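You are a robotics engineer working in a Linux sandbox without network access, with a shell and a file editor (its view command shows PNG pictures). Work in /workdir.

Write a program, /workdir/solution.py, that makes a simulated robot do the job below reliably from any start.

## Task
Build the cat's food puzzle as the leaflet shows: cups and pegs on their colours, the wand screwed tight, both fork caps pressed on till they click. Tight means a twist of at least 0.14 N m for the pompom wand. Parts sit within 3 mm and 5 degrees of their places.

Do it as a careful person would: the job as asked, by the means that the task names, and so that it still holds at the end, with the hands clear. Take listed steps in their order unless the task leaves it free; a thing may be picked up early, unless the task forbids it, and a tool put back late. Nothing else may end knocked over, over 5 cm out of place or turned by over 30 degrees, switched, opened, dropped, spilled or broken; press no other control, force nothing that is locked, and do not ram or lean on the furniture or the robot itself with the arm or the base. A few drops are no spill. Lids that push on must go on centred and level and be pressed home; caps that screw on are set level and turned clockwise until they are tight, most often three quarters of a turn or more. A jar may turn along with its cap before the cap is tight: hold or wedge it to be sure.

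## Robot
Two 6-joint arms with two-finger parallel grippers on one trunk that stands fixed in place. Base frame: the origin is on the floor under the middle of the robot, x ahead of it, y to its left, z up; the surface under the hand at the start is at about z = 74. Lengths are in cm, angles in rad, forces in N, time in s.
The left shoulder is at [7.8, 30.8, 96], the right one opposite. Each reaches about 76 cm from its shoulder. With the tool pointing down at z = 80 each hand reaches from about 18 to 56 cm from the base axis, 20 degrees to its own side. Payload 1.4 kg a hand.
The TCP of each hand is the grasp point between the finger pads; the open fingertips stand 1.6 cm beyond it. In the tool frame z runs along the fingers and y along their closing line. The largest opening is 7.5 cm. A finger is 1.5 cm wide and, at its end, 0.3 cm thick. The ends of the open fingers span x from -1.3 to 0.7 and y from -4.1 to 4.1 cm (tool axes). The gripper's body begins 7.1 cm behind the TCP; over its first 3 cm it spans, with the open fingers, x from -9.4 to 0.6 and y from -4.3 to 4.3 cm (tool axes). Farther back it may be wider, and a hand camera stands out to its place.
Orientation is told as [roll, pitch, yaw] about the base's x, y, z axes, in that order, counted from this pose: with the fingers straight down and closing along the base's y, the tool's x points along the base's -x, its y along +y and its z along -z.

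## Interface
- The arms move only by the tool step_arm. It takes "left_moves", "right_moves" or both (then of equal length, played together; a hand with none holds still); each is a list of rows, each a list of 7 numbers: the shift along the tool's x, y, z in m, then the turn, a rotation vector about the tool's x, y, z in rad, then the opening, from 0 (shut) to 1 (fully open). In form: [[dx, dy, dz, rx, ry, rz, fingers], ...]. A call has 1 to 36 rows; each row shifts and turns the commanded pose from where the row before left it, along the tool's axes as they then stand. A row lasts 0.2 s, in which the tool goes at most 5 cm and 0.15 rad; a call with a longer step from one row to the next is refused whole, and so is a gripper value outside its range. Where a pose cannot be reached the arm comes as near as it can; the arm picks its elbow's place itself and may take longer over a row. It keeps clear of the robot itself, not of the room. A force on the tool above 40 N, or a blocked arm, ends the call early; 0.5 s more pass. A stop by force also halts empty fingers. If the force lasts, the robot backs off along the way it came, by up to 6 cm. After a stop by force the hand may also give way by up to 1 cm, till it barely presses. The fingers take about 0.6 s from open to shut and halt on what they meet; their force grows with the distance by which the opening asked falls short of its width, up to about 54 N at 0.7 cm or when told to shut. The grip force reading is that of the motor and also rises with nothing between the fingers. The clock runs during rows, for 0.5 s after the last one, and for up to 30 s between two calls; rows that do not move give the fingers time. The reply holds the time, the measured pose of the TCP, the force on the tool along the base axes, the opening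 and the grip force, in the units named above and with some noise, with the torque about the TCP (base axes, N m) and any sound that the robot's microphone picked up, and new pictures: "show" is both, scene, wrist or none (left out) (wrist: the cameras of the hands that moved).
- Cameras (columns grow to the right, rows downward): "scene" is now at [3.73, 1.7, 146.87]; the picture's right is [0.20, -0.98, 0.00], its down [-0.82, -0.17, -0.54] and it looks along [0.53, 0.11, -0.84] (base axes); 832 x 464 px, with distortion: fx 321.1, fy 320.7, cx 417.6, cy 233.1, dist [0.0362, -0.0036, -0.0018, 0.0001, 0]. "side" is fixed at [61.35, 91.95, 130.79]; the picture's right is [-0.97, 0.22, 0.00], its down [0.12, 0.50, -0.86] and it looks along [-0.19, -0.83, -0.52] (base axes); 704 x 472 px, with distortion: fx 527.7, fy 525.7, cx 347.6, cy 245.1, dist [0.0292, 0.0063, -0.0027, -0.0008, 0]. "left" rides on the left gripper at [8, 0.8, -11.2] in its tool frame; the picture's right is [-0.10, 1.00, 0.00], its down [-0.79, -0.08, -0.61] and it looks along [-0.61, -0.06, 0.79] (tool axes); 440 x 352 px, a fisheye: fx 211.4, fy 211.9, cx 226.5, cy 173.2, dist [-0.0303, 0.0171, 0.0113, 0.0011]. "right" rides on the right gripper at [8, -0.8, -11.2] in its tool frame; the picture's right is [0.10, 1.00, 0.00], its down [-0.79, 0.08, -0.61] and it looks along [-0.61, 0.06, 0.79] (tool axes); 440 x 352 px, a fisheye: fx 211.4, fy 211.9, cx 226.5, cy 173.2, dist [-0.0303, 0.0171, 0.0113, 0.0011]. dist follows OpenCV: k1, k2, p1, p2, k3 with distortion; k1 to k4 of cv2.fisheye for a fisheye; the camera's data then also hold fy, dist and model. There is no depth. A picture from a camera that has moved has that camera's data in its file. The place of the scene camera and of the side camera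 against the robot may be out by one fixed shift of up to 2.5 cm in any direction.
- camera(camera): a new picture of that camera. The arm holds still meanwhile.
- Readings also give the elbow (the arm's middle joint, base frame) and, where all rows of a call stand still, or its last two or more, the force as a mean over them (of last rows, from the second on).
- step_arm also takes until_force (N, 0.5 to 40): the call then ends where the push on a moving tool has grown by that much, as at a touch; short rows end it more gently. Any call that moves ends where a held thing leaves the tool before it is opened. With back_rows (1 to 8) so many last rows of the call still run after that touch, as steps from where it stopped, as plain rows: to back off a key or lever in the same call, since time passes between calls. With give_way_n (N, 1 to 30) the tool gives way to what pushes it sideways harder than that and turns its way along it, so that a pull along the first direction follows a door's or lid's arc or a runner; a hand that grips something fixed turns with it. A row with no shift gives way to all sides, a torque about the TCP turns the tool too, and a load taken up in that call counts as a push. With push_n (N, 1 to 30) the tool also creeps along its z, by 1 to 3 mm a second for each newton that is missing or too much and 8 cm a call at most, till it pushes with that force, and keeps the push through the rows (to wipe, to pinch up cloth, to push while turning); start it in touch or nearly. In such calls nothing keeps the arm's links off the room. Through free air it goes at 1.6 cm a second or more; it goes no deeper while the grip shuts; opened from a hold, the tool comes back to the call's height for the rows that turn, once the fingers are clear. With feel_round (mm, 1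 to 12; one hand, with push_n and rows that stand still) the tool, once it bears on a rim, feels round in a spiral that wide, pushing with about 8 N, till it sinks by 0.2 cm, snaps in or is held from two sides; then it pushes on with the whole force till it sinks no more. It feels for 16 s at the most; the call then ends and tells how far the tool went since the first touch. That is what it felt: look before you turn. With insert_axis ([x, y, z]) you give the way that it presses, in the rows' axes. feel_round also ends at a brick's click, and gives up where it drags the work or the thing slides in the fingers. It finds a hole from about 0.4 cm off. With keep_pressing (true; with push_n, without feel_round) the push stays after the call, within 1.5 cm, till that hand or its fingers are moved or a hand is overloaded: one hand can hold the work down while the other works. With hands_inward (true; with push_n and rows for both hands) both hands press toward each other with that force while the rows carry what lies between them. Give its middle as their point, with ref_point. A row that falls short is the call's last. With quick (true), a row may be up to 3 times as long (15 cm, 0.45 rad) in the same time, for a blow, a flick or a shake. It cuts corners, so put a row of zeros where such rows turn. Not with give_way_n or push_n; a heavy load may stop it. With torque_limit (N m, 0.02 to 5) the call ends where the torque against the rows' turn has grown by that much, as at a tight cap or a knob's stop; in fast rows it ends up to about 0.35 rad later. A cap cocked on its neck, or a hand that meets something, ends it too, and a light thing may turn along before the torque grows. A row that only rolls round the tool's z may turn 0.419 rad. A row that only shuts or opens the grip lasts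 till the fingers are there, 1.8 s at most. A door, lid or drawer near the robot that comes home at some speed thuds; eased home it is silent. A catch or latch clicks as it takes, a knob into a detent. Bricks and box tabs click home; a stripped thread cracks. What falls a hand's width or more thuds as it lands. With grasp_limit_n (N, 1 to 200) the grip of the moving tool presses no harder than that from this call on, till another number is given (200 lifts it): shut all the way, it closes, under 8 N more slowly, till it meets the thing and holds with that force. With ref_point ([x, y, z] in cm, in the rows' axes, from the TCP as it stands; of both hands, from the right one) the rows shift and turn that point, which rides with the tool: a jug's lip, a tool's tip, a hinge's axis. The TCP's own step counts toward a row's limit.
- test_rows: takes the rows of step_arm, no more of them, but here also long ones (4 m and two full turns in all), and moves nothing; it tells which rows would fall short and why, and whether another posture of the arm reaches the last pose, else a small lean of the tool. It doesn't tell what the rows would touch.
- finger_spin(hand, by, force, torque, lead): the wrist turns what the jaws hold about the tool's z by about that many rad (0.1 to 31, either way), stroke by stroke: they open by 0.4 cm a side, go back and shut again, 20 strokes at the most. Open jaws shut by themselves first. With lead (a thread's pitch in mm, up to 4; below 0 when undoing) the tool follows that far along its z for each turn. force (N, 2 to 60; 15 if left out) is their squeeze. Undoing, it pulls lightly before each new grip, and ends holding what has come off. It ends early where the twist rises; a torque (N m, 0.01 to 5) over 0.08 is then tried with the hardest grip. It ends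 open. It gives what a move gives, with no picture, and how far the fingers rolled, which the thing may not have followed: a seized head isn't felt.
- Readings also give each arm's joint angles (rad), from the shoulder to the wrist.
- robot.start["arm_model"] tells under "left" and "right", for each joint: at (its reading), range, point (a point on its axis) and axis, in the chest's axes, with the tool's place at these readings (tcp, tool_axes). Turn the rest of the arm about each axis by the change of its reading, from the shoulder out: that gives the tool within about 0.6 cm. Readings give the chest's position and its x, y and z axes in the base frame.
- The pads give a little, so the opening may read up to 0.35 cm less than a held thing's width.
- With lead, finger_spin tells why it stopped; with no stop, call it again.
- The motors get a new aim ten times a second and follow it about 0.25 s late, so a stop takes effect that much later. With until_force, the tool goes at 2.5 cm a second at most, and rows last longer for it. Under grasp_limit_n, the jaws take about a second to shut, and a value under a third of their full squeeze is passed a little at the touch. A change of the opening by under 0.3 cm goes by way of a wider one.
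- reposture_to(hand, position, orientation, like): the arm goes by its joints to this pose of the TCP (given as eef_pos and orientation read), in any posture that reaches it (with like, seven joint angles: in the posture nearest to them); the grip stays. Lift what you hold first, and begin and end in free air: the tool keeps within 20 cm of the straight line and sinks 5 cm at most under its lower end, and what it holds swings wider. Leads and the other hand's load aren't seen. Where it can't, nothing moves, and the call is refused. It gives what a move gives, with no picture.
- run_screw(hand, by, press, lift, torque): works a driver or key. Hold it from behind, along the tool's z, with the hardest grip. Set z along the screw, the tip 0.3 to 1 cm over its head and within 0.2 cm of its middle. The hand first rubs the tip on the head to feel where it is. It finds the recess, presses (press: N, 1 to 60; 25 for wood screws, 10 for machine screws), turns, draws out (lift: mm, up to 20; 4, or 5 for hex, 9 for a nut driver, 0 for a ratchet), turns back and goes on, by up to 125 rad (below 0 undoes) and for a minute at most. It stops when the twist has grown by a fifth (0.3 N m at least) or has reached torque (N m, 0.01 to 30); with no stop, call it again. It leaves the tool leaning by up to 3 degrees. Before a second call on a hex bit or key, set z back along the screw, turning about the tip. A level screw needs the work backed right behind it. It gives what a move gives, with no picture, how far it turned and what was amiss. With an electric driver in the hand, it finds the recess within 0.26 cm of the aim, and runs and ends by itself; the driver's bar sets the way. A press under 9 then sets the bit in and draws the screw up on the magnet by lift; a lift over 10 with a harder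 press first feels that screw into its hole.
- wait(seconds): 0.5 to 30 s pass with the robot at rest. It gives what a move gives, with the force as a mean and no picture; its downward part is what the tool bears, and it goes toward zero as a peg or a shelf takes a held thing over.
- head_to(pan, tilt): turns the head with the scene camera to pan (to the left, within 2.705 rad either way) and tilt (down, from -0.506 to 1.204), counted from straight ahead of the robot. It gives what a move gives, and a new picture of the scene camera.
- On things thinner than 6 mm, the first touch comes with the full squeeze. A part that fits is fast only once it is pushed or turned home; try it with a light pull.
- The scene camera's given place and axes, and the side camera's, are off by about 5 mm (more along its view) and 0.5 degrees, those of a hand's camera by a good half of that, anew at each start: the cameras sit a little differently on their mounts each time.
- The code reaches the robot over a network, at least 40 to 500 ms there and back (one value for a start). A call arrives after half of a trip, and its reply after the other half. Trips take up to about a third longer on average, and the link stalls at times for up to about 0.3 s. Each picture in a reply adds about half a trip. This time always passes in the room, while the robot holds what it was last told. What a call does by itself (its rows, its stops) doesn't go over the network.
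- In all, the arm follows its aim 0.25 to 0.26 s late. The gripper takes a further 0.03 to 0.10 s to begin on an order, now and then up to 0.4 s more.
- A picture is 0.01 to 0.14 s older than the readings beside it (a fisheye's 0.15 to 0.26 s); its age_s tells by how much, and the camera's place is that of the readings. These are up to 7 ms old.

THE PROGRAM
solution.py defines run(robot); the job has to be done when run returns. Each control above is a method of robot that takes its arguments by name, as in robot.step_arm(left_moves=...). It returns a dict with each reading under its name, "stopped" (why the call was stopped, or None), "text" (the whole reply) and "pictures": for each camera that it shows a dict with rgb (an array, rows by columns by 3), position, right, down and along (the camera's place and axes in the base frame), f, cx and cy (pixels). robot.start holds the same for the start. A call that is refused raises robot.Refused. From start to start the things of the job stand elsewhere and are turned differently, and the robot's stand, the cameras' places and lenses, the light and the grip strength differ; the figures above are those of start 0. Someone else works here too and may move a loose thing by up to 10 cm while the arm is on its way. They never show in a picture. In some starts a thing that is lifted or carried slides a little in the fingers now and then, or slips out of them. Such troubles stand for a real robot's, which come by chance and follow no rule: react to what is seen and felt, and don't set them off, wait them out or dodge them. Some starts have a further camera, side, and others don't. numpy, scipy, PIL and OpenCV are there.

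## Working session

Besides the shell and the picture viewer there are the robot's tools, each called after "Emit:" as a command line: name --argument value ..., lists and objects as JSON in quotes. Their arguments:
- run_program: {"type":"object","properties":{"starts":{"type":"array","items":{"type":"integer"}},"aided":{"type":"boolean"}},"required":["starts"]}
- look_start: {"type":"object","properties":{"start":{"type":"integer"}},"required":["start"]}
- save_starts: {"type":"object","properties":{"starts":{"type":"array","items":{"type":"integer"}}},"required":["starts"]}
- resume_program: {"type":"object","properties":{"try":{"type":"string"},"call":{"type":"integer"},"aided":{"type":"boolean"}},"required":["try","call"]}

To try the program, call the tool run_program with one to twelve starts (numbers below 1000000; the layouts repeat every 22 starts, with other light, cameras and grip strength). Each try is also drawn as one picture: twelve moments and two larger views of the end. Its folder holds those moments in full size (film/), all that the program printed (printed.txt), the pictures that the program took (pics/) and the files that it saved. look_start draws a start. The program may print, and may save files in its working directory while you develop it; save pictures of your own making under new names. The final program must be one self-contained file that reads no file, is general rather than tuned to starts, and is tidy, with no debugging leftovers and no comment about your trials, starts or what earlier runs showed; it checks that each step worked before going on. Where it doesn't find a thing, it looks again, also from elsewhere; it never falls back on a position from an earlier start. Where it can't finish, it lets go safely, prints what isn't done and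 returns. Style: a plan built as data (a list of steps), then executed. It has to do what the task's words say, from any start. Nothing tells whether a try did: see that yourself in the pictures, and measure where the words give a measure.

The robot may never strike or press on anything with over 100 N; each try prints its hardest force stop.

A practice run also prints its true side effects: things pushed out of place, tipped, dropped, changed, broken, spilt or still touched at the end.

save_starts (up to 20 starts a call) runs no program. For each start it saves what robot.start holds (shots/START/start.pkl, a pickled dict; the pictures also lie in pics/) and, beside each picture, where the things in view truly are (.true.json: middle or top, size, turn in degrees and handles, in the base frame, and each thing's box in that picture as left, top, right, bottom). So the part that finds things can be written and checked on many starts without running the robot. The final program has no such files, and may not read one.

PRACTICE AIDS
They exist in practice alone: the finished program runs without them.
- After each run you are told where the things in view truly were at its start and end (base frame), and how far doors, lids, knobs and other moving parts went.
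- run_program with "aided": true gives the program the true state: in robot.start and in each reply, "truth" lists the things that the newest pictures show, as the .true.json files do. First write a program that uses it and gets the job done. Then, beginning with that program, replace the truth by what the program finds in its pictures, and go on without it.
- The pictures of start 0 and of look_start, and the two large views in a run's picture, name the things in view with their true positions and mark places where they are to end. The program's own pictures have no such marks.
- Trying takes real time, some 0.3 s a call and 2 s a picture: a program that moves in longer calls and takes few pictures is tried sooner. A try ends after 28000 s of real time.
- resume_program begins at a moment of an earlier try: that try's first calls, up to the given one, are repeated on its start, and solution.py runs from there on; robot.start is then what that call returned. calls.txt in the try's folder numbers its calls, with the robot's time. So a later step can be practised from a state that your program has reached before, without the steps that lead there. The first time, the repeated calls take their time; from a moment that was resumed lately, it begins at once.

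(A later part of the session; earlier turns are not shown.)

```bash
cd /workdir && cat src/f_plan.py
```

```text
# ----------------------------------------------------------------------------- grasps and routes

TIP, OPEN, LET_GO, WATCHING = 1.6, 7.5, 0.9, 1.0
LENS, LENS_TILT = np.array([8.0, 0.0, -11.1]), 0.66
SLENDER = ("wand", "fork", "fence", "short peg", "tall peg")


@functools.cache
def hand_balls(side, width):
    """The hand as balls (x, y, z, radius) in the tool's frame."""
    balls = []
    for z in np.arange(TIP - 0.1, -5.3, -0.5):
        thick = np.interp(-z, (-1.6, 0.5, 2.5, 4.4, 5.3), (0.3, 0.6, 1.3, 2.1, 2.9))
        back = np.interp(-z, (-1.6, 0.5, 2.5, 4.4, 5.3), (-0.6, -2.2, -3.8, -6.2, -7.4))
        r = min(0.3, thick / 4)
        balls += [(x, s * (width / 2 + y), z, r) for x in np.linspace(back + r, 0.65 - r, round(1.8 - 1.3 * back))
                  for y in (r, thick - r) for s in (-1, 1)]
    for z, half in ((-5.8, max(4.3, width / 2 + 3)), (-6.7, max(4.3, width / 2 + 3)), (-7.8, 4.3), (-9.4, 4.3)):
        balls += [(x, y, z, 0.5) for x in np.linspace(-8.9, 0.15, 11) for y in np.linspace(0.5 - half, half - 0.5, 10)
                  if z > -6 or abs(y) > half - 0.6 or abs(x + 4.4) > 4.4]
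    balls += [(-4.4, 0, z, 3.5) for z in (-11, -13.5, -16, -19)] + [(x, 0, -19.5, 4.0) for x in (-7.5, -10)]
    balls += [(x, 0.1 * x * SIDE[side], -12.5, 1.1) for x in (0, 1.7, 3.4, 5.1, 6.5)]
    camera = pose(ry(-LENS_TILT), (8.8, 0.8 * SIDE[side], -12.2))
    balls += [(*apply(camera, corner), 0.75) for corner in itertools.product((-0.7, 0.7), repeat=3)]
    return np.array(balls, float)


def placed(balls, T):
    return np.c_[apply(T, balls[:, :3]), balls[:, 3]]


def least_gaps(balls, poses, things, floor=TABLE):
    """For each of many poses, the least gap that some balls have there."""
    if not len(poses):
        return np.zeros(0)
    middles = balls[:, :3] @ poses[:, :3, :3].transpose(0, 2, 1) + poses[:, None, :3, 3]
    return gaps(np.c_[middles.reshape(-1, 3), np.tile(balls[:, 3], len(poses))], things, floor=floor).reshape(len(poses), -1).min(1)


def arm_balls(side, T):
    _, elbow, wrist = forward(side, joints(side, T)[0])
    return np.array([(*(wrist + (elbow - wrist) * t), 4.5) for t in np.linspace(0, 1, 7)])


def gaps(balls, things, most=2.5, floor=TABLE):
    """Each ball's least gap to the things or the floor."""
    least = np.minimum(most, balls[:, 2] - balls[:, 3] - floor)
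    low, high = (balls[:, :3] - balls[:, 3:]).min(0), (balls[:, :3] + balls[:, 3:]).max(0)
    for thing in things:
        middle, within = thing.middle, thing.shape.radius + thing.berth + most
        if norm(middle - np.clip(middle, low, high)) < within:
            near = np.flatnonzero(np.linalg.norm(balls[:, :3] - middle, axis=1) - balls[:, 3] < within)
            if len(near):
                gap = thing.shape.distance(apply(inv(thing.T), balls[near, :3])) - balls[near, 3] - thing.berth
                least[near] = np.minimum(least[near], gap)
    return least


def clearance(balls, things, most=2.5, floor=TABLE):
    return gaps(balls, things, most, floor).min()


def in_sight(points):
    """Whether points, given in the tool's frame, show well in the hand's camera, beside the fingers when these are nearly shut."""
    rays = unit(points - LENS)
    across, down, ahead = (rays @ ry(-LENS_TILT))[:, [1, 0, 2]].T
    return (abs(across) < 0.9 * ahead) & (abs(down) < 0.65 * ahead) & ((down > 0.2 * ahead) | (abs(across) > 0.42 * ahead - 0.5 * down))


@functools.cache
def watching_poses():
    """Poses of the tool from which its camera has the origin in sight, from all round."""
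    poses = []
    for slope, far, aside, tilt, roll in np.random.default_rng(0).uniform((0.3, 14, -1.1, -0.2, -0.6), (1.25, 40, 1.1, 1.5, 0.6), (2200, 5)):
        R = tool_axes(aside, tilt) @ rz(roll)
        T = pose(R, -far * ry(slope)[:, 0] - R @ LENS)
        if in_sight(inv(T)[None, :3, 3])[0]:
            poses.append(T)
    return np.array([at(0, 0, 0, bearing * DEG) @ T for bearing in range(0, 360, 20) for T in poses])


@dataclass(eq=False)
class Grasp:
    """The tool's pose in a part's frame, the width that it holds, how much wider it opens, and what speaks against it.

    across is the part's direction that the shutting fingers bring into line with theirs. They may end narrower than the width by slack."""
    G: np.ndarray
    width: float
    play: float
    cost: float = 0.0
    across: np.ndarray = None
    slack: float = 0.85


def fan(yaw, point, width, play, cost=0.0, tilts=(-30, -15, 0, 10, 20, 30, 37, 44, 50, 55, 60), back=0.5, spin=0, skew=0):
    """Grasps round one closing line. The point lies between the pads, by back nearer to their ends than the TCP."""
    across = rx(np.clip(spin, -30, 30) * DEG) @ tool_axes(yaw * DEG)[:, 1]
    return [Grasp(pose(rx(spin * DEG) @ tool_axes((yaw + skew) * DEG, t * DEG), point) @ at(0, 0, -back), width, play, cost, across)
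            for t in tilts]


def grasps_for(kind):
    """The grasps for a part that stands upright."""
    def at_tips(point, width, play, back):
        return fan(0, point, width, play, 1.2 + 8 * (back - 1.1), (44, 50, 54, 57, 60, 63, 66), back)

    if kind == "wand":
        return fan(0, (0, 0, 11.5), 2.7, 1.8, tilts=(0, 10, 20, 30, 37, 44, 50, 55, 60), back=0.1)
    if kind == "fork":
        return fan(90, (0, 0, 4.7), 1.0, 1.6, 1.3) + fan(0, (0, 0, 5.4), 3.6, 1.4) + fan(0, (0, 0, 6.6), 3.6, 1.2, 0.6)
    if kind == "fence":
        return [g for y in (0, -2.2, 2.2) for g in fan(90, (0, y, 2.9), 0.6, 1.4, 0.3 * abs(y))]
    if kind == "cup":
        return fan(0, (0, 0, 2.7), 4.1, 1.2)
    if kind == "lid":
        return fan(0, (0, 0, 2.5), 1.6, 1.5) + at_tips((0, 0, 2.7), 1.6, 1.5, 1.1)
    if kind == "cap":
        askew = [g for skew in (-25, 0, 25) for g in fan(90, (0, -1.1, 1.1), 1.6, 2.4, 2.0, (44, 50, 54), 1.0, skew=skew)]
        return fan(0, (0, 0, 1.7), 4.2, 1.2) + fan(90, (0, 0, 1.4), 1.6, 1.4, 0.3) + askew
    if kind == "drum":
        tilts = (-15, 0, 15, 30, 40, 48, 55)
        level = [g for x in (0, -2.6) for g in fan(0, (x, 0, 0), 4.9, 1.6, 0.3 * abs(x), tilts)]
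        return level + [g for x in (0, -2.6) for spin in (-37, -30, 30, 37)
                        for g in fan(0, (x, 0, 0), 4.5, 1.2, 0.3 * abs(x) + 0.1 * abs(spin) - 2.5, tilts, 1.3, spin)]
    z = 3.3 if kind == "short peg" else 5.2
    return fan(0, (0, 0, z), 1.6, 1.4, back=0.2) + [g for back in (1.1, 1.35) for g in at_tips((0, 0, z + 0.6), 1.6, 1.6, back)]


def rescues_for(kind):
    """The further grasps for a part that has fallen."""
    def sideways(z, width, below, cost=0.5):
        """For a part that lies: the fingertips end so far below its middle."""
        outs = [(s * t, s * (TIP * math.sin(t * DEG) + 0.6 * abs(math.cos(t * DEG)) - below))
                for t in (45, 52, 60, 75, 90, 105, 120, 135) for s in (-1, 1)]
        return [g for t, out in outs for g in fan(0, (-out, 0, z), width, 1.4, cost, (t,), 0)]

    def tipped(grasps, turn):
        M = turned(np.eye(4), np.array(turn) * DEG, SHAPES[kind].middle)
        return [Grasp(M @ g.G, g.width, g.play, g.cost + 0.3, M[:3, :3] @ g.across) for g in grasps]

    if kind == "wand":
        return sideways(4.5, 0.82, 1.0) + sideways(7.5, 0.82, 1.0, 1.0)
    if kind == "fork":
        return sideways(2.0, 3.6, 0.3) + sideways(4.7, 3.6, 0.3) + tipped(sideways(2.0, 1.0, 1.3) + sideways(4.5, 1.0, 1.3), (0, 0, 90))
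    if kind == "fence":
        edgewise = [g for z in (-0.6, 2.2, 5.0) for g in sideways(z, 4.0, 0.15)]
        return tipped(edgewise, (90, 0, 0)) + tipped(grasps_for(kind), (0, 180, 0))
    if kind == "cup":
        return sideways(2.2, 4.1, 0.9) + sideways(0.8, 4.1, 0.9) + tipped(grasps_for(kind), (0, 180, 0))
    if kind == "lid":
        return fan(0, (0, 0, 0.87), 4.5, 1.4, 0.5, range(60, 301, 15), 0.7)
    if kind == "cap":
        flat = fan(0, (0, 0, 1.7), 4.2, 1.2) + fan(90, (0, 0, 1.4), 1.6, 1.4, 0.3)
        return [g for turn in (90, 180, 270) for g in tipped(flat, (0, turn, 0))] + tipped(sideways(0.75, 1.6, 0.0), (0, 0, 90))
    if kind == "drum":
        return []
    height = SHAPES[kind].corners[:, 2].max()
    return sideways(height - 1.2, 1.6, 0.6) + sideways(1.8, 1.6, 0.6) + tipped(fan(0, (0, 0, height - 1.9), 1.6, 1.4), (0, 180, 0))


KINDS = [kind for kind in SHAPES if kind not in ("board", "holder", "leaflet")]
GRASPS = {kind: grasps_for(kind) for kind in KINDS}
RESCUES = {kind: rescues_for(kind) for kind in KINDS}


def way_out(tool):
    """The steepest direction in which open fingers can leave a part without brushing it."""
    return unit(UP - tool[:3, 1] * tool[2, 1])


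@dataclass(eq=False)
class Seat:
    """A place for a part: its pose on the carrier (none: in the room) and how far it sinks on its way in.

    via holds the shifts and turns, in the seat's own frame, that the part goes through besides; it comes in at the first."""
    local: np.ndarray
    carrier: Thing = None
    depth: float = 0.0
    cost: float = 0.0
    via: tuple = ()

    @property
    def T(self):
        return self.local if self.carrier is None else self.carrier.T @ self.local

    def entry(self, turn):
        return self.T @ self.via[0] @ turn if self.via else raised(self.T @ turn, self.depth + 0.35)


FEET = {"fork": (0.5, 1.8), "fence": (0.3, 4.2), "cap": (0.56, 1.87), "cup": 2.05, "lid": 1.75, "short peg": 0.46, "tall peg": 0.46}


@dataclass
class Hook:
    """A way into a seat with one corner of the part's foot ahead, in the seat's frame.

    The part is tilted for that corner to be lowest, lands short of the seat's wall and is drawn along pull."""
    corner: np.ndarray
    tilt: np.ndarray
    pull: np.ndarray
    short: np.ndarray

    @staticmethod
    def of(kind, direction, lean=1.0):
        half, d = np.r_[np.broadcast_to(FEET[kind], 2), 1], np.r_[direction, 0.0]
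        pull = -d if kind == "cap" else d
        return Hook(half * d, np.cross(UP, lean * np.minimum(0.22 / half, 11 * DEG) * d), pull, np.minimum(0.7 * half, 0.4) * pull)

    def at(self, corner, lean=1.0):
        """The part's pose with its corner at a point."""
        return shifted(turned(np.eye(4), lean * self.tilt, self.corner), corner - self.corner)

    def poses(self, depth):
        """The poses before it lands and after it has been drawn."""
        return self.at(self.corner - self.short + (depth + 0.3) * UP), self.at(self.corner + 0.1 * self.pull + (depth - 0.25) * UP)


def symmetries(kind, T):
    """The turns that leave a part at this pose as good as it is."""
    if kind in ROUND:
        return np.array([at(0, 0, 0, k * 10 * DEG) for k in range(36)])
    spins = range(-70, 71, 7) if kind == "drum" and T[2, 3] > TABLE + 6 else (0,)
    return np.array([pose(rz(yaw) @ rx(spin * DEG)) for yaw in (0, math.pi) for spin in spins])


class Choice:
    """The ways in which one hand can hold a part at one seat with given grasps. Obstacles are looked at only on demand."""

    def __init__(self, world, side, kind, seat, grasps, things):
        self.side, self.kind, self.grasps, self.things = side, kind, grasps, things
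        self.offsets, self.play = world.errors(side)[:6], LET_GO if seat.depth else OPEN
        self.surface = seat.T[2, 3] + seat.depth if seat.depth else 0.0
        self.variants = seat.T @ symmetries(kind, seat.T)
        self.tools = self.variants[None] @ np.array([g.G for g in grasps])[:, None]
        self.via = [seat.T @ M @ inv(seat.T) for M in seat.via]
        self.strain = self.strains(np.eye(4))
        self.hindrance = np.full(self.strain.shape, np.nan)

    def strains(self, move):
        """How awkward each way is for the arm if the seat is first moved like this."""
        tools = move @ self.tools
        spare = np.min([room(self.side, move @ M @ self.tools, self.offsets) for M in [np.eye(4), at(0, 0, 4.5)] + self.via], 0)
        lean, slant = np.arccos(np.clip(-tools[..., 2, 2], -1, 1)), abs(tools[..., 2, 1])
        askew = joints(self.side, tools)[0][..., 4:] - (math.pi / 2, 0)
        blind = np.maximum(0, self.surface + 4.5 - (tools @ (*LENS, 1))[..., 2])
        strain = 4 * np.exp(-np.maximum(spare, 0) / 1.2) + 0.6 * lean**2 + 0.1 * np.sum(askew**2, -1) + slant + 0.4 * blind
        return np.where((spare > 0.1) & (slant < 0.9), strain, np.inf)

    def bounds(self):
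        return (self.strain + np.nan_to_num(self.hindrance, posinf=np.inf)).min(1)

    def best(self, extra=0.0, strain=None):
        """The least cost, given an extra cost for each grasp, with the indices of its grasp and its variant."""
        strain = (self.strain if strain is None else strain) + np.reshape(extra, (-1, 1))
        while True:
            costs = strain + np.nan_to_num(self.hindrance, posinf=np.inf)
            g, s = np.unravel_index(costs.argmin(), costs.shape)
            if np.isinf(costs[g, s]) or not np.isnan(self.hindrance[g, s]):
                return costs[g, s], g, s
            grasp, tool = self.grasps[g], self.tools[g, s]
            hand = placed(hand_balls(self.side, round(grasp.width + min(grasp.play, self.play), 1)), tool)
            shut = placed(hand_balls(self.side, round(grasp.width, 1)), tool)
            if np.isfinite(self.strain[g, s]):
                hand = np.vstack([hand, arm_balls(self.side, tool)])
            swept = [hand + (*h * way_out(tool), 0) for h in (0, 1.5, 3.5, 6)] + [placed(shut, M) for M in self.via]
            gap = clearance(np.vstack(swept), self.things, 1.2)
            self.hindrance[g, s] = 3 * math.exp(-gap / 0.3) if gap > 0.08 else np.inf

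    def ranked(self, extra):
        """The cost and the indices of each grasp's best way, the cheapest first."""
        extra = np.array(extra, float)
        while np.isfinite((found := self.best(extra))[0]):
            yield found
            extra[found[1]] = np.inf

    def variant(self, g):
        return self.variants[self.best(np.where(np.arange(len(self.grasps)) == g, 0, np.inf))[2]]


def is_free(world, seat, part):
    """Whether a part has room at a seat."""
    corners = apply(seat.T, part.shape.corners)
    others = [p for p in world.parts if p is not part and p.T is not None]
    loose = [p for p in others if p.carrier is None and not upright(p.T)]
    return all(norm((p.T - seat.T)[:3, 3]) > 1.0 for p in others) and clearance(np.c_[corners, np.zeros(len(corners))], loose, floor=0) > 0


def free_spots(world, part):
    """Free places on the table, well apart, each with the room that is left round a part there."""
    spots = np.array([(x, y, TABLE + 1) for x in range(27, 62, 3) for y in range(-42, 52, 3)], float)
    rooms = np.min([t.shape.distance(apply(inv(t.T), spots)) for t in world.things(without=[part])], 0) - min(part.shape.radius, 5.5)
    taken = []
    for i in np.argsort(abs(spots[:, 1]) - 5 * np.minimum(rooms, 4)):
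        if rooms[i] > 1.5 and all(norm(spots[i, :2] - p) > 8 for p, _ in taken) and len(taken) < 16:
            taken.append((spots[i, :2], rooms[i]))
    return taken


def resting_places(world, part):
    """Where a part can be put down on its way: free holes and slots, and free parts of the table."""
< truncated 127 characters >)]
    if "peg" in part.kind:
        seats += [Seat(at(*p, SUNK), world.board, 1.2, 1.0) for holes in PEG_HOLES.values() for p in holes]
    if part.kind in ("fork", "fence"):
        seats += [Seat(at(*p, SUNK), world.board, 1.2, 1.0) for p in (FORK_SLOTS if part.kind == "fork" else FENCE_SLOTS)]
    topples, yaws = part.kind in SLENDER, (0,) if part.kind in ROUND else range(0, 180, 30)
    return [seat for seat in seats if is_free(world, seat, part)] + [
        Seat(standing(part.kind, *spot, yaw * DEG), cost=1.0 + 4 * topples + 3 / free) for spot, free in free_spots(world, part) for yaw in yaws]


@functools.cache
def meeting_poses(side):
    """Poses in which a hand may hold out a part for the other."""
    samples = np.random.default_rng(0).uniform((28, -10, 87, -0.6, 0, -2), (48, 10, 100, 2.0, 1.9, 2), (2500, 6))
    poses = np.array([pose(tool_axes(-SIDE[side] * yaw, tilt) @ rz(roll), (x, y, z)) for x, y, z, yaw, tilt, roll in samples])
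    return poses[np.minimum(room(side, poses, np.zeros(6)), room(side, poses @ at(0, 0, -5), np.zeros(6))) > 3]


@dataclass
class Meeting:
    """A hand-over: the part's pose, the grasp of the hand that takes it with the turn that it refers to, and where the part goes next."""
    T: np.ndarray
    grasp: Grasp
    turn: np.ndarray
    seat: Seat


def place_to_meet(world, part, side, hold, tool, width):
    """Where one hand can hold out a part for the other to take it with the tool at this pose on it: the cost and the part's pose."""
    other, things = OTHER[side], world.obstacles(without=[part])
    givers = meeting_poses(side)
    takers = givers @ inv(hold.G) @ tool
    spare = np.min([room(other, takers @ at(0, 0, -back), world.errors(other)[:6]) for back in (0, 6)], 0)
    apart = np.linalg.norm(((givers - takers) @ (-4.4, 0, -24, 1))[:, :2], axis=1)
    costs = 3 * np.exp(-spare / 3) + 0.04 * (givers[:, 2, 3] - 87) + 3 * np.exp(-(apart - 14) / 5)
    for i in np.argsort(np.where(spare > 1.5, costs, np.inf))[:min(12, np.sum(spare > 1.5))]:
        giver = np.r_[placed(hand_balls(side, round(hold.width + 1.5, 1)), givers[i]), arm_balls(side, givers[i])]
        taker = np.r_[placed(hand_balls(other, round(width, 1)), takers[i]), arm_balls(other, takers[i])]
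        limbs = [whole_arm(s, T, width)[-2:] for s, T in ((other, takers[i]), (side, givers[i]))]
        if clearance(np.r_[giver, taker], things, 3.5) > 3 and min(clearance(giver, limbs[0]), clearance(taker, limbs[1])) > 0.5:
            return costs[i], givers[i] @ inv(hold.G)
    return np.inf, None


def best_meeting(world, part, side, holds, seats):
    """The cheapest hand-over from a hand with one of the holds, each a cost and a grasp, on the way to one of the seats.

    Returns the cost, the hold's grasp and the meeting."""
    other, grasps, things, best = OTHER[side], GRASPS[part.kind], world.obstacles(without=[part]), (np.inf, None, None)
    takes = [(cost + seat.cost, grasps[g], seat) for seat in seats
             for cost, g, _ in itertools.islice(Choice(world, other, part.kind, seat, grasps, things).ranked([g.cost for g in grasps]), 14)]
    takes = {grasp: (cost, grasp, seat) for cost, grasp, seat in sorted(takes, key=lambda entry: -entry[0])}.values()
    for (first, hold), (second, grasp, seat) in sorted(itertools.product(holds, takes), key=lambda pair: pair[0][0] + pair[1][0]):
        if first + second + 0.8 > best[0]:
            break
        width = grasp.width + grasp.play + 0.6
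        giver = whole_hand(hold.G, hold.width, 0.0)
        leaving = [t for back in (0, 2.5) for t in whole_hand(hold.G @ at(0, 0, -back), hold.width + 1.2, 0.0)]
        for turn in symmetries(part.kind, np.eye(4))[::3 if part.kind in ROUND else 1]:
            tool = turn @ grasp.G
            gap = clearance(placed(hand_balls(other, round(grasp.width, 1)), tool), leaving, 1.2, -np.inf)
            if gap > 0.25:
                coming = np.vstack([placed(hand_balls(other, round(width, 1)), tool @ at(0, 0, -back)) for back in (0, 2.5, 5)])
                gap = min(gap, clearance(coming, giver, 1.2, -np.inf))
            if gap > 0.25 and first + second + 3 * math.exp(-gap / 0.4) < best[0]:
                cost, T = place_to_meet(world, part, side, hold, tool, width)
                best = min(best, (first + second + 3 * math.exp(-gap / 0.4) + cost, hold, Meeting(T, grasp, turn, seat)), key=lambda entry: entry[0])
    return best


@dataclass
class Leg:
    """One carry: the hand, its grasp, the turn of the part's frame that the grasp refers to, where the part goes and whether it changes hands.

    Without a seat, the part is just laid on a free part of the table."""
    side: str
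    grasp: Grasp
    turn: np.ndarray
    seat: Seat
    handed: bool = False


def grasps_of(part):
    return GRASPS[part.kind] + ([] if upright(part.T) else RESCUES[part.kind])


def route_by_hand_over(world, part, goal, shunned):
    """The cheapest way to bring a part to its seat, or else to a resting place, with a change of hands: its cost and its leg."""
    grasps, things, holds, best = grasps_of(part), world.obstacles(without=[part]), {}, (np.inf, [])
    for side in SIDE:
        choice = Choice(world, side, part.kind, Seat(part.T), grasps, things)
        ways = itertools.islice(choice.ranked([g.cost + 2 * shunned.count((side, g)) for g in grasps]), 14)
        holds[side] = {grasps[g]: (cost, inv(part.T) @ choice.variants[s]) for cost, g, s in ways}
    for fee, seats in ((4.0, lambda: [goal]), (7.0, lambda: [] if upright(part.T) else resting_places(world, part)[:24])):
        for side in SIDE:
            if holds[side] and fee + 2 < best[0]:
                cost, grasp, meeting = best_meeting(world, part, side, [(c, g) for g, (c, _) in holds[side].items()], seats())
                if fee + cost < best[0]:
                    best = (fee + cost, [Leg(side, grasp, holds[side][grasp][1], meeting.seat, True)])
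    return best


def route(world, part, goal, shunned=(), carries=(1, 2, 3)):
    """The cheapest way to bring a part to its seat in so many carries: its cost and its legs."""
    grasps, things = grasps_of(part), world.obstacles(without=[part])
    seats, choices = [Seat(part.T), goal], []
    penalty = np.array([[g.cost + 2 * shunned.count((side, g)) for g in grasps] for side in SIDE]).ravel()
    best = (np.inf, [])
    for count in carries:
        if best[0] < 3.0 * count - 1:
            break
        if count > 1 and len(seats) == 2:
            seats += resting_places(world, part)
        choices += [[Choice(world, side, part.kind, seat, grasps, things) for side in SIDE] for seat in seats[len(choices):]]
        table = np.array([np.concatenate([c.bounds() for c in pair]) for pair in choices])
        stay = np.array([np.inf, np.inf] + [seat.cost for seat in seats[2:]])
        while True:
            first, last = (table + table[0] + penalty).min(1) + stay, (table + table[1] + penalty).min(1) + stay
            if count == 1:
                stops = []
            elif count == 2:
                stops = [np.argmin(first + last - np.where(np.isinf(stay), 0, stay))]
            else:
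                a, b = np.argsort(first)[:30], np.argsort(last)[:30]
                middle = (table[a, None] + table[b] + penalty).min(2)
                i, j = np.unravel_index((first[a, None] + last[b] + middle).argmin(), middle.shape)
                stops = [a[i], b[j]]
            path, total, legs, before = [0, *stops, 1], stay[stops].sum(), [], table.copy()
            for start, end in zip(path, path[1:]):
                costs = before[start] + before[end] + penalty
                total += costs.min()
                hand, g = divmod(costs.argmin(), len(grasps))
                for node in (end, start):
                    variant = choices[node][hand].variant(g)
                    table[node, costs.argmin()] = choices[node][hand].bounds()[g]
                legs.append(Leg(list(SIDE)[hand], grasps[g], inv(seats[start].T) @ variant, seats[end]))
            if total >= best[0]:
                break
            if np.array_equal(table, before):
                best = (total, legs)
                break
    return best


@functools.cache
def filling(kind):
    """Points that fill a part, those of them that lie along its core, and the directions in which it lies flat between the pads."""
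    solids, corners = SHAPES[kind].solids, SHAPES[kind].corners
    points = np.random.default_rng(0).uniform(corners.min(0), corners.max(0), (20000, 3))
    depths = -np.array([solid.distance(points) for solid in solids])
    core = (depths > np.maximum(0.22, 0.72 * depths.max(1, keepdims=True))).any(0)
    flats = np.array([turn[:3, :3] @ g.across for turn in symmetries(kind, np.eye(4)) for g in GRASPS[kind] + RESCUES[kind]])
    return points[depths.max(0) > 0][:1500], points[core], np.unique(flats.round(3), axis=0)


def makeshift_route(world, part, goal, shunned):
    """Any grasp, however askew, with which a part can be taken to where it is easier to get at: its cost and its leg."""
    things, (points, core, flats) = world.obstacles(without=[part]), filling(part.kind)
    dice, best, n = np.random.default_rng(len(shunned)), (np.inf, []), 30000
    for side in SIDE:
        aside, lean, roll, x, z = dice.uniform((-1, -0.4, -1, -0.5, 0.1), (1, 1.25, 1, 0.1, 1.2), (n, 5)).T
        yaw = math.atan2(*(part.middle - arm_base(side))[1::-1]) + 2 * aside**3
        tools, held = np.tile(np.eye(4), (n, 1, 1)), apply(part.T, core[dice.integers(len(core), size=n)])
        tools[:, :3, :3] = Rotation.from_euler("ZYZ", np.c_[yaw, -lean, 2 * roll**3]).as_matrix() @ DOWN
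        tools[:, :3, 3] = held - x[:, None] * tools[:, :3, 0] - z[:, None] * tools[:, :3, 2]
        spare = np.min([room(side, at(0, 0, lift) @ tools, world.errors(side)[:6]) for lift in (0, 4.5)], 0)
        along = abs(tools[:, :3, 1] @ part.T[:3, :3] @ flats.T)
        skew, slant = np.arccos(np.clip(along.max(1), 0, 1)), abs(tools[:, 2, 1])
        costs = (skew / (35 * DEG)) ** 2 + 0.3 * np.linalg.norm(held - part.middle, axis=1) + 2 * np.exp(-abs(spare) / 0.5) + z**2 + slant
        order = np.argsort(costs)[((spare > 0.1) & (skew < 60 * DEG) & (slant < 0.7))[np.argsort(costs)]]
        hand = hand_balls(side, 2.5)
        order = order[least_gaps(np.r_[hand[:10], hand[10::50], hand[-8:]], tools[order], things) > -0.1]
        for i in order[:500]:
            if costs[i] > best[0]:
                break
            local = apply(inv(tools[i]) @ part.T, points)
            between_pads = local[(local[:, 2] < TIP + 0.3) & (local[:, 0] < 0.9) & (local[:, 0] > 0.85 * local[:, 2] - 2.2), 1]
            width, tool = round(np.ptp(between_pads) + 0.1, 1), tools[i] @ at(0, (between_pads.max() + between_pads.min()) / 2, 0)
            hand = np.vstack([placed(hand_balls(side, round(width + 1.0, 1)), tool), arm_balls(side, tool)])
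            gap = clearance(np.vstack([hand + (*h * way_out(tool), 0) for h in (0, 1.5, 3.5, 6)]), things + [part], 1.0)
            if gap > 0.08 and width < OPEN - 1.0:
                grasp = Grasp(inv(part.T) @ tool, width, 1.0, across=flats[along[i].argmax()], slack=width)
                best = min(best, (costs[i] + 3 * math.exp(-gap / 0.3), [Leg(side, grasp, np.eye(4), goal if upright(part.T) else None)]), key=lambda entry: entry[0])
    return 12.0 + best[0], best[1]


# ----------------------------------------------------------------------------- where the board should lie

BOARD_GYRATION = 10.5
PINCHES = [Seat(at(u, -9.6, BOARD_TOP + 0.15, math.pi)) for u, _ in CUP_WELLS.values()]
PINCH_GRASPS = [Grasp(pose(tool_axes(0, t * DEG)) @ at(0, 0, -0.5), 1.8, 1.8) for t in (0, 10, 20, 30)]


def dragged(T, point, shift, steps=8):
    """The poses that a sliding board goes through when one of its points is pulled straight by shift."""
    way = [T]
    for _ in range(steps):
        lever, d = way[-1][:3, :3] @ point * (1, 1, 0), np.r_[shift / steps, 0]
        turn = np.cross(lever, d) / (BOARD_GYRATION**2 + lever @ lever)
        way.append(shifted(turned(way[-1], turn, apply(way[-1], point)), d))
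    return way


def sweeps_clear(world, way):
    """Whether the board can slide through these poses without meeting anything."""
    board = world.board
    others = [t for t in world.obstacles(without=[board]) if t.carrier is not board]
    corners = np.concatenate([apply(t.T, s.points[::3]) for t in others for s in t.shape.solids])
    corners = corners[corners[:, 2] < TABLE + BOARD_TOP] * (1, 1, 0) + (0, 0, TABLE - 1)
    gaps = [np.max(abs(apply(inv(T), corners)[:, :2]) - (16, 10.5), 1) for T in way]
    edges = np.concatenate([apply(T, board.shape.corners) for T in way])
    return edges[:, 0].min() > 20 and np.all(np.array(gaps) > np.minimum(gaps[0] - 0.15, np.linspace(0.8, 1.8, len(way))[:, None]))


def best_drag(world, jobs):
    """How to drag the board so that the jobs, each a part's kind with its alternative seats, get easier.

    Returns the hand, the tool's pose in the board's frame and the board's way, or nothing if it had best stay."""
    board, things, rows = world.board, [world.board, TRUNK], []
    for kind, seats in jobs:
        grasps = GRASPS[kind]
        fetch = np.min([[Choice(world, side, kind, Seat(p.T), grasps, [TRUNK]).bounds() for side in SIDE] for p in world.parts if p.kind == kind], 0)
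        extra = np.minimum(fetch - fetch.min(), 4.0 if kind in ("fence", "wand") else 1.0) if np.isfinite(fetch.min()) else np.zeros(fetch.shape)
        rows.append([(Choice(world, side, kind, seat, grasps, things), e + [g.cost for g in grasps]) for side, e in zip(SIDE, extra) for seat in seats])
        things = things + [Thing(kind, SHAPES[kind], "wood", seats[0].T)]

    def burden(T):
        move = T @ inv(board.T)
        return sum(min(15, *(choice.best(extra, choice.strains(move))[0] for choice, extra in row)) ** 1.3 for row in rows)

    options = [(burden(board.T) - 2.5, None)]
    for pinch in PINCHES:
        for length, direction in itertools.product((3, 5, 7.5, 10, 13), circle(1, 12)):
            way = dragged(board.T, pinch.local[:3, 3], length * direction)
            if sweeps_clear(world, way):
                moved = between(board.T, way[-1])
                options.append((burden(way[-1]) + 0.3 * norm(moved[3:]) + 0.05 * abs(moved[2]) / DEG, (pinch, way)))
    for _, drag in sorted(options, key=lambda entry: entry[0]):
        if drag is None:
            break
        pinch, way = drag
        via = [inv(board.T @ pinch.local) @ T @ pinch.local for T in way[2::2]]
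        seat, near = Seat(pinch.local, board, via=via), world.obstacles(without=[board])
        choices = [Choice(world, side, "board", seat, PINCH_GRASPS, near) for side in SIDE]
        (cost, g, s), choice = min(((c.best(), c) for c in choices), key=lambda entry: entry[0][0])
        if cost < 3.5:
            return choice.side, inv(board.T) @ choice.tools[g, s], way
```

```bash
cd /workdir && cat src/g_arm.py
```

```text
# ----------------------------------------------------------------------------- arms

JOINT_PLAY = np.array([0.12, 0.05, 0.05, 0.06, 0.08, 0.08]) * DEG
STIFFNESS = np.array([200, 300, 200, 20, 15, 15]) * 100.0
SQUEEZE = {"cup": 28, "lid": 30, "drum": 35, "wand": 42}
FULL_SQUEEZE = 200


class Trouble(Exception):
    """A move did not go as it should."""


class Changed(Trouble):
    """Things are not as they were when the move was planned, but it is known how they are."""


def line_of(A, B, shift, turn):
    """Poses from A, which is left out, to B, in steps no longer than these."""
    twist = between(A, B)
    n = max(1, math.ceil(norm(twist[3:]) / shift), math.ceil(norm(twist[:3]) / turn))
    return [nudged(A, twist * (i + 1) / n) for i in range(n)]


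def gripped(tool, T, across):
    """The pose that a part takes as the fingers shut on it: its direction across comes into their line, its middle between them."""
    tcp, closing, d = tool[:3, 3], tool[:3, 1], T[:3, :3] @ across
    pivot = tcp - d * ((tcp - T[:3, 3]) @ d)
    return shifted(turned(T, aligning(d, closing), pivot), closing * ((tcp - pivot) @ closing))


class Arm:
    """One arm with its gripper and camera. Its methods take and give true poses; aim and told are in the robot's own terms.

    held is the part in the fingers, grip its pose in the tool's frame, planned the grip that its way was chosen for and across its direction
    from pad to pad; watched tells that the other hand's camera is on it. The arm is adrift while its aim is known only roughly."""

    def __init__(self, robot, world, side):
        self.robot, self.world, self.side = robot, world, side
        self.heard, self.bias, self.trail, self.adrift, self.partner = "", np.zeros(6), np.zeros(6), False, None
        self.note(robot.start)
        self.aim, self.opening = self.told, self.width
        self.held, self.grip, self.planned, self.across, self.watched = None, None, None, None, False
        self.camera = pose(rot(rotvec((inv(self.told) @ View(self.picture).given)[:3, :3])), LENS + (0, 0.8 * SIDE[side], 0))
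        self.parking = pose(tool_axes(45 * DEG * SIDE[side]), (22, 50 * SIDE[side], 99))

    def note(self, reply):
        self.reply, self.picture = reply, (reply.get("pictures") or {}).get(self.side)
        self.told = pose(Rotation.from_euler("xyz", reply[self.side + "_orientation"]).as_matrix() @ DOWN, reply[self.side + "_eef_pos"])
        self.q = np.delete(reply[self.side + "_joint angles"], 2)
        self.width = reply[self.side + "_grip_width"]
        self.force = np.array(reply.get(self.side + "_mean force", reply[self.side + "_force"]))
        self.torque = np.array(reply[self.side + "_wrist_torque"])
        self.heard += str(reply.get("heard") or "")

    def mount(self, x=None):
        return nudged(self.camera, self.world.errors(self.side, x)[10:])

    def tool(self, x=None):
        """Where the tool is, by the readings."""
        return forward(self.side, sagged(self.q, self.world.errors(self.side, x)))[0] @ inv(forward(self.side, self.q)[0]) @ self.told

    def where(self):
        """Where the tool is, by the readings and the last picture."""
        return nudged(self.tool(), self.bias)

    def load(self):
        return self.where() @ self.grip

    def target(self):
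        """Where the tool is told to be."""
        return forward(self.side, sagged(joints(self.side, self.aim)[0], self.world.errors(self.side)))[0]

    def lag(self):
        return (self.target() - self.tool())[:3, 3]

    def order(self, T):
        q = true = joints(self.side, T)[0]
        for _ in range(3):
            q = q + true - sagged(q, self.world.errors(self.side))
        return forward(self.side, np.clip(q, JOINT_RANGE[:, 0] + (0, 0, FOREARM_BEND, 0, 0, 0), JOINT_RANGE[:, 1]))[0]

    def room(self, T):
        return room(self.side, T, self.world.errors(self.side)[:6])

    def rows(self, aims):
        steps, fingers = [inv(a) @ b for a, b in zip(aims, aims[1:])], float(np.clip(self.opening / OPEN, 0, 1))
        return [[*(step[:3, 3] / 100).tolist(), *rotvec(step[:3, :3]).tolist(), fingers] for step in steps]

    def allowed(self, way):
        """Whether the robot itself finds a way clear."""
        aims = [self.aim] + [self.order(T) for T in way[::-1][::1 + len(way) // 36][::-1]]
        return "fall short" not in self.robot.test_rows(**{self.side + "_moves": self.rows(aims)})["text"]

    def move(self, *poses, opening=None, still=0, pace=3.5, look=False, **options):
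        """Goes through the poses in straight lines, pace cm a row, then stands still. Returns whether it was stopped."""
        self.opening = self.opening if opening is None else opening
        start, aims = self.target(), [self.aim]
        for end in poses:
            for T in line_of(start, end, pace, pace / 30):
                aims += line_of(aims[-1], self.order(T), 4.8, 0.14)
            start = end
        aims += [aims[-1]] * (still + 2 * look)
        rows, stopped = self.rows(aims), False
        for i in range(0, len(rows), 36):
            last = i + 36 >= len(rows)
            self.note(self.robot.step_arm(**{self.side + "_moves": rows[i:i + 36]}, show="wrist" if look and last else "none", **options))
            self.aim = aims[-1] if last else aims[i + 36]
            stopped = bool(self.reply["stopped"]) or "out of reach" in self.reply["text"]
            if stopped:
                self.aim, self.adrift = self.told, True
                break
        if self.held is not None and "left the tool" in self.reply["text"]:
            self.note(self.robot.step_arm(**{self.side + "_moves": self.rows([self.aim] * 6)}))
        if self.held is not None and self.opening == 0 and self.width < 0.25:
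            part, self.held = self.held, None
            self.world.lose(part, self.tool() @ self.grip, fell=True)
            raise Trouble(f"the {part.kind} slipped out of the fingers")
        return stopped

    def settle(self, T, within=0.07):
        """Brings the tool, or the part that it holds, to a pose by the readings: soft joints stop a little short of their aim.

        Returns how far off it ends."""
        frame = np.eye(4) if self.held is None else self.grip
        for _ in range(5):
            miss = between(self.where() @ frame, T)
            if norm(miss[3:5]) < within and abs(miss[5]) < 0.15 and norm(miss[:3]) < 1.0 * DEG:
                break
            aim = nudged(self.target() @ frame, miss * (1.0 if norm(miss[3:]) > 0.5 else 0.85))
            blocked = norm((aim - T)[:3, 3]) > (1.2 + self.adrift if norm(self.force) > 4.5 else 3.0)
            if blocked or self.move(aim @ inv(frame), pace=0.8):
                break
        self.trail = between(self.where(), self.target())
        return norm((self.where() @ frame - T)[:3, 3])

    def aim_to_push(self, T, force, point):
        """The aim that makes the tool push with a force at a point while it is held at the pose T: the joints give like springs."""
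        q = joints(self.side, T)[0]
        torques = slopes(lambda q: forward(self.side, q)[0], q).T @ np.r_[np.cross(point - T[:3, 3], force), force]
        return nudged(forward(self.side, q + torques / STIFFNESS)[0], self.trail)

    def bear(self, *stages, **options):
        """Leads the held part through stages, each a pose of it, the force that it is to push with there and the point that pushes."""
        aims = [self.aim_to_push(T @ inv(self.grip), force, point) for T, force, point in stages]
        if self.move(*aims, **{"pace": 0.45, **options}):
            raise Trouble(f"the hand with the {self.held.kind} was stopped")

    def ease(self):
        """Takes the strain off the arm, without moving the tool."""
        self.move(nudged(self.tool(), 0.15 * between(self.tool(), self.target())), pace=1.0)

    def resync(self):
        """In free air, sets the robot's aim anew."""
        self.aim = self.told
        if clearance(self.balls(self.target()), self.obstacles()) < 0.7:
            return
        try:
            self.note(self.robot.reposture_to(hand=self.side, position=self.aim[:3, 3].tolist(), like=list(self.reply[self.side + "_joint angles"]),
                                              orientation=Rotation.from_matrix(self.aim[:3, :3] @ DOWN).as_euler("xyz").tolist()))
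            self.adrift = False
        except self.robot.Refused:
            pass

    def body(self):
        return whole_arm(self.side, self.where(), self.width)

    def show_load(self):
        if self.held is not None:
            self.held.put(self.load())

    def look(self, base=None, search=False):
        """The hand camera's picture at this place, with its pose fitted to the board and the holder, and the tool's pose by it.

        A base that is named must show where it is thought to be, or near by."""
        if self.picture is None:
            self.move(look=True)
        world, view, self.picture = self.world, View(self.picture), None
        J = slopes(lambda q: forward(self.side, q)[0] @ self.camera, self.q) * JOINT_PLAY
        bent = 1 + max(0.0, norm(self.force) - 3)
        wobble = J @ J.T + np.diag([5e-4 * bent] * 3 + [0.03 * bent] * 3) ** 2
        ahead = apply(self.tool(), (-3, 0, 4))
        anchors = sorted(world.bases, key=lambda t: (t is not base, t.shape.distance(apply(inv(t.T), ahead))))
        self.bias, view.hands, findings = np.zeros(6), gripper(self.tool(), self.width) + self.partner.body(), []
        self.show_load()
        self.partner.show_load()
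        for play, slack in ((1, 0.02), (6, 0.15), (6, 0.8), (6, 2.5))[:2 if base is None else 4]:
            findings.append(world.weigh(view, lambda x: self.tool(x) @ self.mount(x), wobble * play**2, anchors, search or play > 1, slack))
            if findings[-1].share > 0.6 or findings[0].shown < 25:
                break
        best = max(enumerate(findings), key=lambda entry: entry[1].share - 0.06 * entry[0])[1]
        if not world.adopt(view, best) and base is not None and best.shown >= 25:
            raise Trouble(f"the {base.kind} is not where it was")
        view.good, view.tool = best.good, view.T @ inv(self.mount())
        self.bias, view.hands = between(self.tool(), view.tool), gripper(view.tool, self.width) + self.partner.body()
        self.show_load()
        return view

    def both_views(self, base, search=False):
        """The hand's own picture, and the other hand's if that one watches."""
        if not self.watched:
            return [self.look(base, search)]
        side_view = self.partner.look(base, search)
        base = base or self.world.board
        local = inv(base.T) @ side_view.T
        own = self.look(search=search)
        side_view.T, side_view.hands = base.T @ local, gripper(side_view.tool, self.partner.width) + self.body()
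        return [own, side_view]

    def look_at_fingers(self):
        """Learns from the open fingers how the camera sits on the hand."""
        view, tool = View(self.picture), self.tool()
        view.hands = gripper(tool, self.width, vague=False)
        world, wobble = self.world, np.diag([2e-4] * 3 + [0.01] * 3) ** 2
        world.adopt(view, world.weigh(view, lambda x: tool @ self.mount(x), wobble, view.hands[:2], True))

    def look_at_load(self, views, may_slide=True):
        """Measures how the held part sits in the fingers. It may have slid between the pads."""
        part, tool, things, found = self.held, views[0].tool, self.world.things(), []
        R, tcp, rolls = tool[:3, :3], tool[:3, 3], part.kind == "wand"
        expected = tool @ self.grip if rolls else gripped(tool, tool @ self.grip, self.across)
        for slid, shift, turn in ((False, 0.08 * len(views), 0.03), (True, 0.5, 0.2))[:1 + may_slide]:
            part.T, firm = expected, turn / 2 if rolls else 0.006
            spread = block_diag(R * (firm, turn, firm), R * (shift, 0.04, shift))
            twist = spread @ seek([outline(view, part, things) for view in views], tcp, spread, 1500 if slid else 200)[0]
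            part.T = shifted(turned(part.T, twist[:3], tcp), twist[3:])
            spread = pivoted(spread, part.T[:3, 3] - tcp)
            if part.kind == "drum":
                spread = np.c_[spread, np.r_[0.1 * part.T[:3, 0], 0, 0, 0]]
            fit(views, part, things, spread, (3, 2.5, 2))
            good, shown = support(views, part, things)
            if not slid or good > 10:
                found.append((good - 0.3 * shown - slid * (4 + 0.12 * shown / len(views) ** 2), part.T))
        part.T = max(found, key=lambda entry: entry[0])[1]
        self.grip = inv(tool) @ part.T

    def check_grip(self, turn=6 * DEG):
        slide = between(self.planned, self.grip)
        if norm(slide[3:]) > 0.7 or norm(slide[:3]) > turn:
            raise Changed(f"the {self.held.kind} slid in the fingers")

    def balls(self, T, loaded=True, spread=0.0):
        balls = [placed(hand_balls(self.side, round(max(self.opening, self.width + spread), 1)), T), arm_balls(self.side, T)]
        if loaded and self.held is not None:
            corners = self.held.shape.corners[::1 + len(self.held.shape.corners) // 50]
            balls.append(np.c_[apply(T @ self.grip, corners), np.full(len(corners), 0.3)])
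        return np.vstack(balls)

    def obstacles(self):
        return self.world.obstacles(without=[self.held])

    def way_up(self, T, level):
        """Poses from T up to a level: straight up while the arm can, then from the shoulder."""
        way = [T]
        while T[2, 3] < level - 0.1 and len(way) < 30:
            above = raised(T, min(2.0, level - T[2, 3]))
            T = above if self.room(above) > min(0.2, self.room(T)) else forward(self.side, joints(self.side, T)[0] - (0, 0.035, 0, 0, 0, 0))[0]
            way.append(T)
        return way

    def rise(self, h, **options):
        """Goes up by h; the other arm makes room if it is in the way. Returns whether it was stopped."""
        level, options = self.target()[2, 3] + h, {"pace": 1.0, **options}
        stopped = self.move(*self.way_up(self.target(), level)[1:], **options)
        if stopped and "other arm" in self.reply["text"]:
            self.partner.park()
            stopped = self.move(*self.way_up(self.target(), level)[1:], **options)
        return stopped

    def gap_to(self, body, way):
        return min(clearance(self.balls(T), body, 4.0, 0) for T in way)

    def ways_to(self, T, body):
        """Ways up, across and down to a pose that are clear of all things and of the other arm's body, low and roomy ones first."""
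        start, things, cramped = self.target(), self.obstacles(), []
        allowance = max(0.0, 1.0 - self.gap_to(body, [start, T]))
        for swing, level in itertools.product((0, 0.35) if body else (0,), min(start[2, 3], T[2, 3]) + np.arange(0, 31, 3)):
            up, down = self.way_up(start, level), self.way_up(T, level)
            a, b = joints(self.side, up[-1])[0], joints(self.side, down[-1])[0]
            a_out, b_out = (np.r_[min(q[0], max(a[0], b[0]) - swing), q[1:]] if swing else q for q in (a, b))
            across = [forward(self.side, q)[0] for p, r in ((a, a_out), (a_out, b_out), (b_out, b))
                      for q in np.linspace(p, r, 1 + int(abs(r - p).max() / 0.035))[1:]] or [down[-1]]
            way = up[1:] + across[1::2][:-1] + down[::-1]
            gap = min(clearance(self.balls(P), things) for P in across)
            if body and gap > 0.5:
                gap = min(gap, self.gap_to(body, way) + allowance + 1.3)
            if gap > 2.2:
                yield way
            elif gap > 0.5:
                cramped.append((gap, way))
        yield from (way for _, way in sorted(cramped, key=lambda entry: -entry[0]))

    def travel(self, T, **options):
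        """Goes to a pose. If the other arm is in the way, it makes room, unless it holds something."""
        if self.adrift or norm(self.lag()) > 1.2:
            self.resync()
        stays = self.partner.held is not None or T is self.parking
        for way in itertools.islice(self.ways_to(T, self.partner.body() if stays else []), 4):
            if not stays and self.gap_to(self.partner.body(), way + [raised(T, -5)]) < 2:
                self.partner.park()
            if self.gap_to(self.partner.body() + [TRUNK], way) > 2.5 or self.allowed(way):
                self.bias, things = np.zeros(6), self.obstacles()
                near = list(itertools.takewhile(lambda P: clearance(self.balls(P, False), things) < 0.8, [self.target()] + way[:-1]))
                if near and self.move(*way[:len(near)], pace=1.5) or self.move(*way[len(near):], **options):
                    raise Trouble("the arm was stopped on its way")
                return self.show_load()
        raise Trouble("there is no clear way for the arm")

    def park(self, first=True):
        """Takes an empty hand out of the way. If the other is in its way, that one goes first."""
        self.partner.watched = False
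        if self.held is None and norm((self.tool() - self.parking)[:3, 3]) > 6:
            try:
                self.travel(self.parking)
            except Trouble:
                if not first:
                    raise
                self.partner.park(False)
                self.travel(self.parking)

    def viewpoints(self, points, along, body=(), later=()):
        """Poses from which the camera sees the points past all things and the other arm's body, best along a direction, with their costs.

        They also leave room for that body where it will be later."""
        middle, here = np.mean(points, 0), self.target()
        poses = at(*middle) @ watching_poses()
        if self.opening == WATCHING and in_sight(apply(inv(here), [middle]))[0]:
            poses = np.r_[[here], poses]
        poses = poses[self.room(poses) > 1.2]
        hand, things = hand_balls(self.side, WATCHING), self.obstacles() + [*body, *later]
        poses = poses[least_gaps(np.r_[hand[::40], hand[-12::2]], poses, things, TABLE + 3) > 1.5]
        eyes, screens = (poses @ (*LENS, 1))[:, :3], self.world.things(without=[self.partner.held]) + list(body)
        hidden = np.mean([cast(p, unit(eyes - p), screens, 0.2)[0] < np.linalg.norm(eyes - p, axis=1) for p in points], 0)
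        stays = np.linalg.norm(poses - here, axis=(1, 2)) < 1e-6
        costs = np.linalg.norm(eyes - middle, axis=1) + 30 * (1 - abs(unit(eyes - middle) @ along)) + 25 * hidden - 5 * stays
        costs += 4 * np.exp(-self.room(poses) / 3)
        for i in np.argsort(costs):
            if hidden[i] < 0.7 and clearance(np.r_[placed(hand, poses[i]), arm_balls(self.side, poses[i])], things) > 1.5:
                yield costs[i], poses[i]

    def ask_to_watch(self, *poses):
        """Has the other hand watch the held part at some poses from the side: the hand's own camera can't tell near from far."""
        witness, corners = self.partner, self.held.shape.corners
        points = apply(poses[0], corners[np.random.default_rng(0).permutation(len(corners))[:10]])
        tools = [raised(T @ inv(self.grip), lift) for T in poses for lift in (-1, 5)]
        body, self.watched = whole_arm(self.side, poses[0] @ inv(self.grip), self.width), False
        later = [t for T in tools for t in whole_arm(self.side, T, self.width + LET_GO)]
        for _, place in itertools.islice(witness.viewpoints(points, unit(tools[0][:3, 1] * (1, 1, 0)), body, later), 5):
            with contextlib.suppress(Trouble):
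                if norm(between(witness.target(), place)) > 0.01:
                    witness.travel(place, opening=WATCHING, look=True)
                self.watched = self.gap_to(witness.body(), tools) > 2 or self.allowed([P for T in tools for P in line_of(self.target(), T, 4, 0.12)[-1:]])
                if self.watched:
                    return
        witness.park()
```

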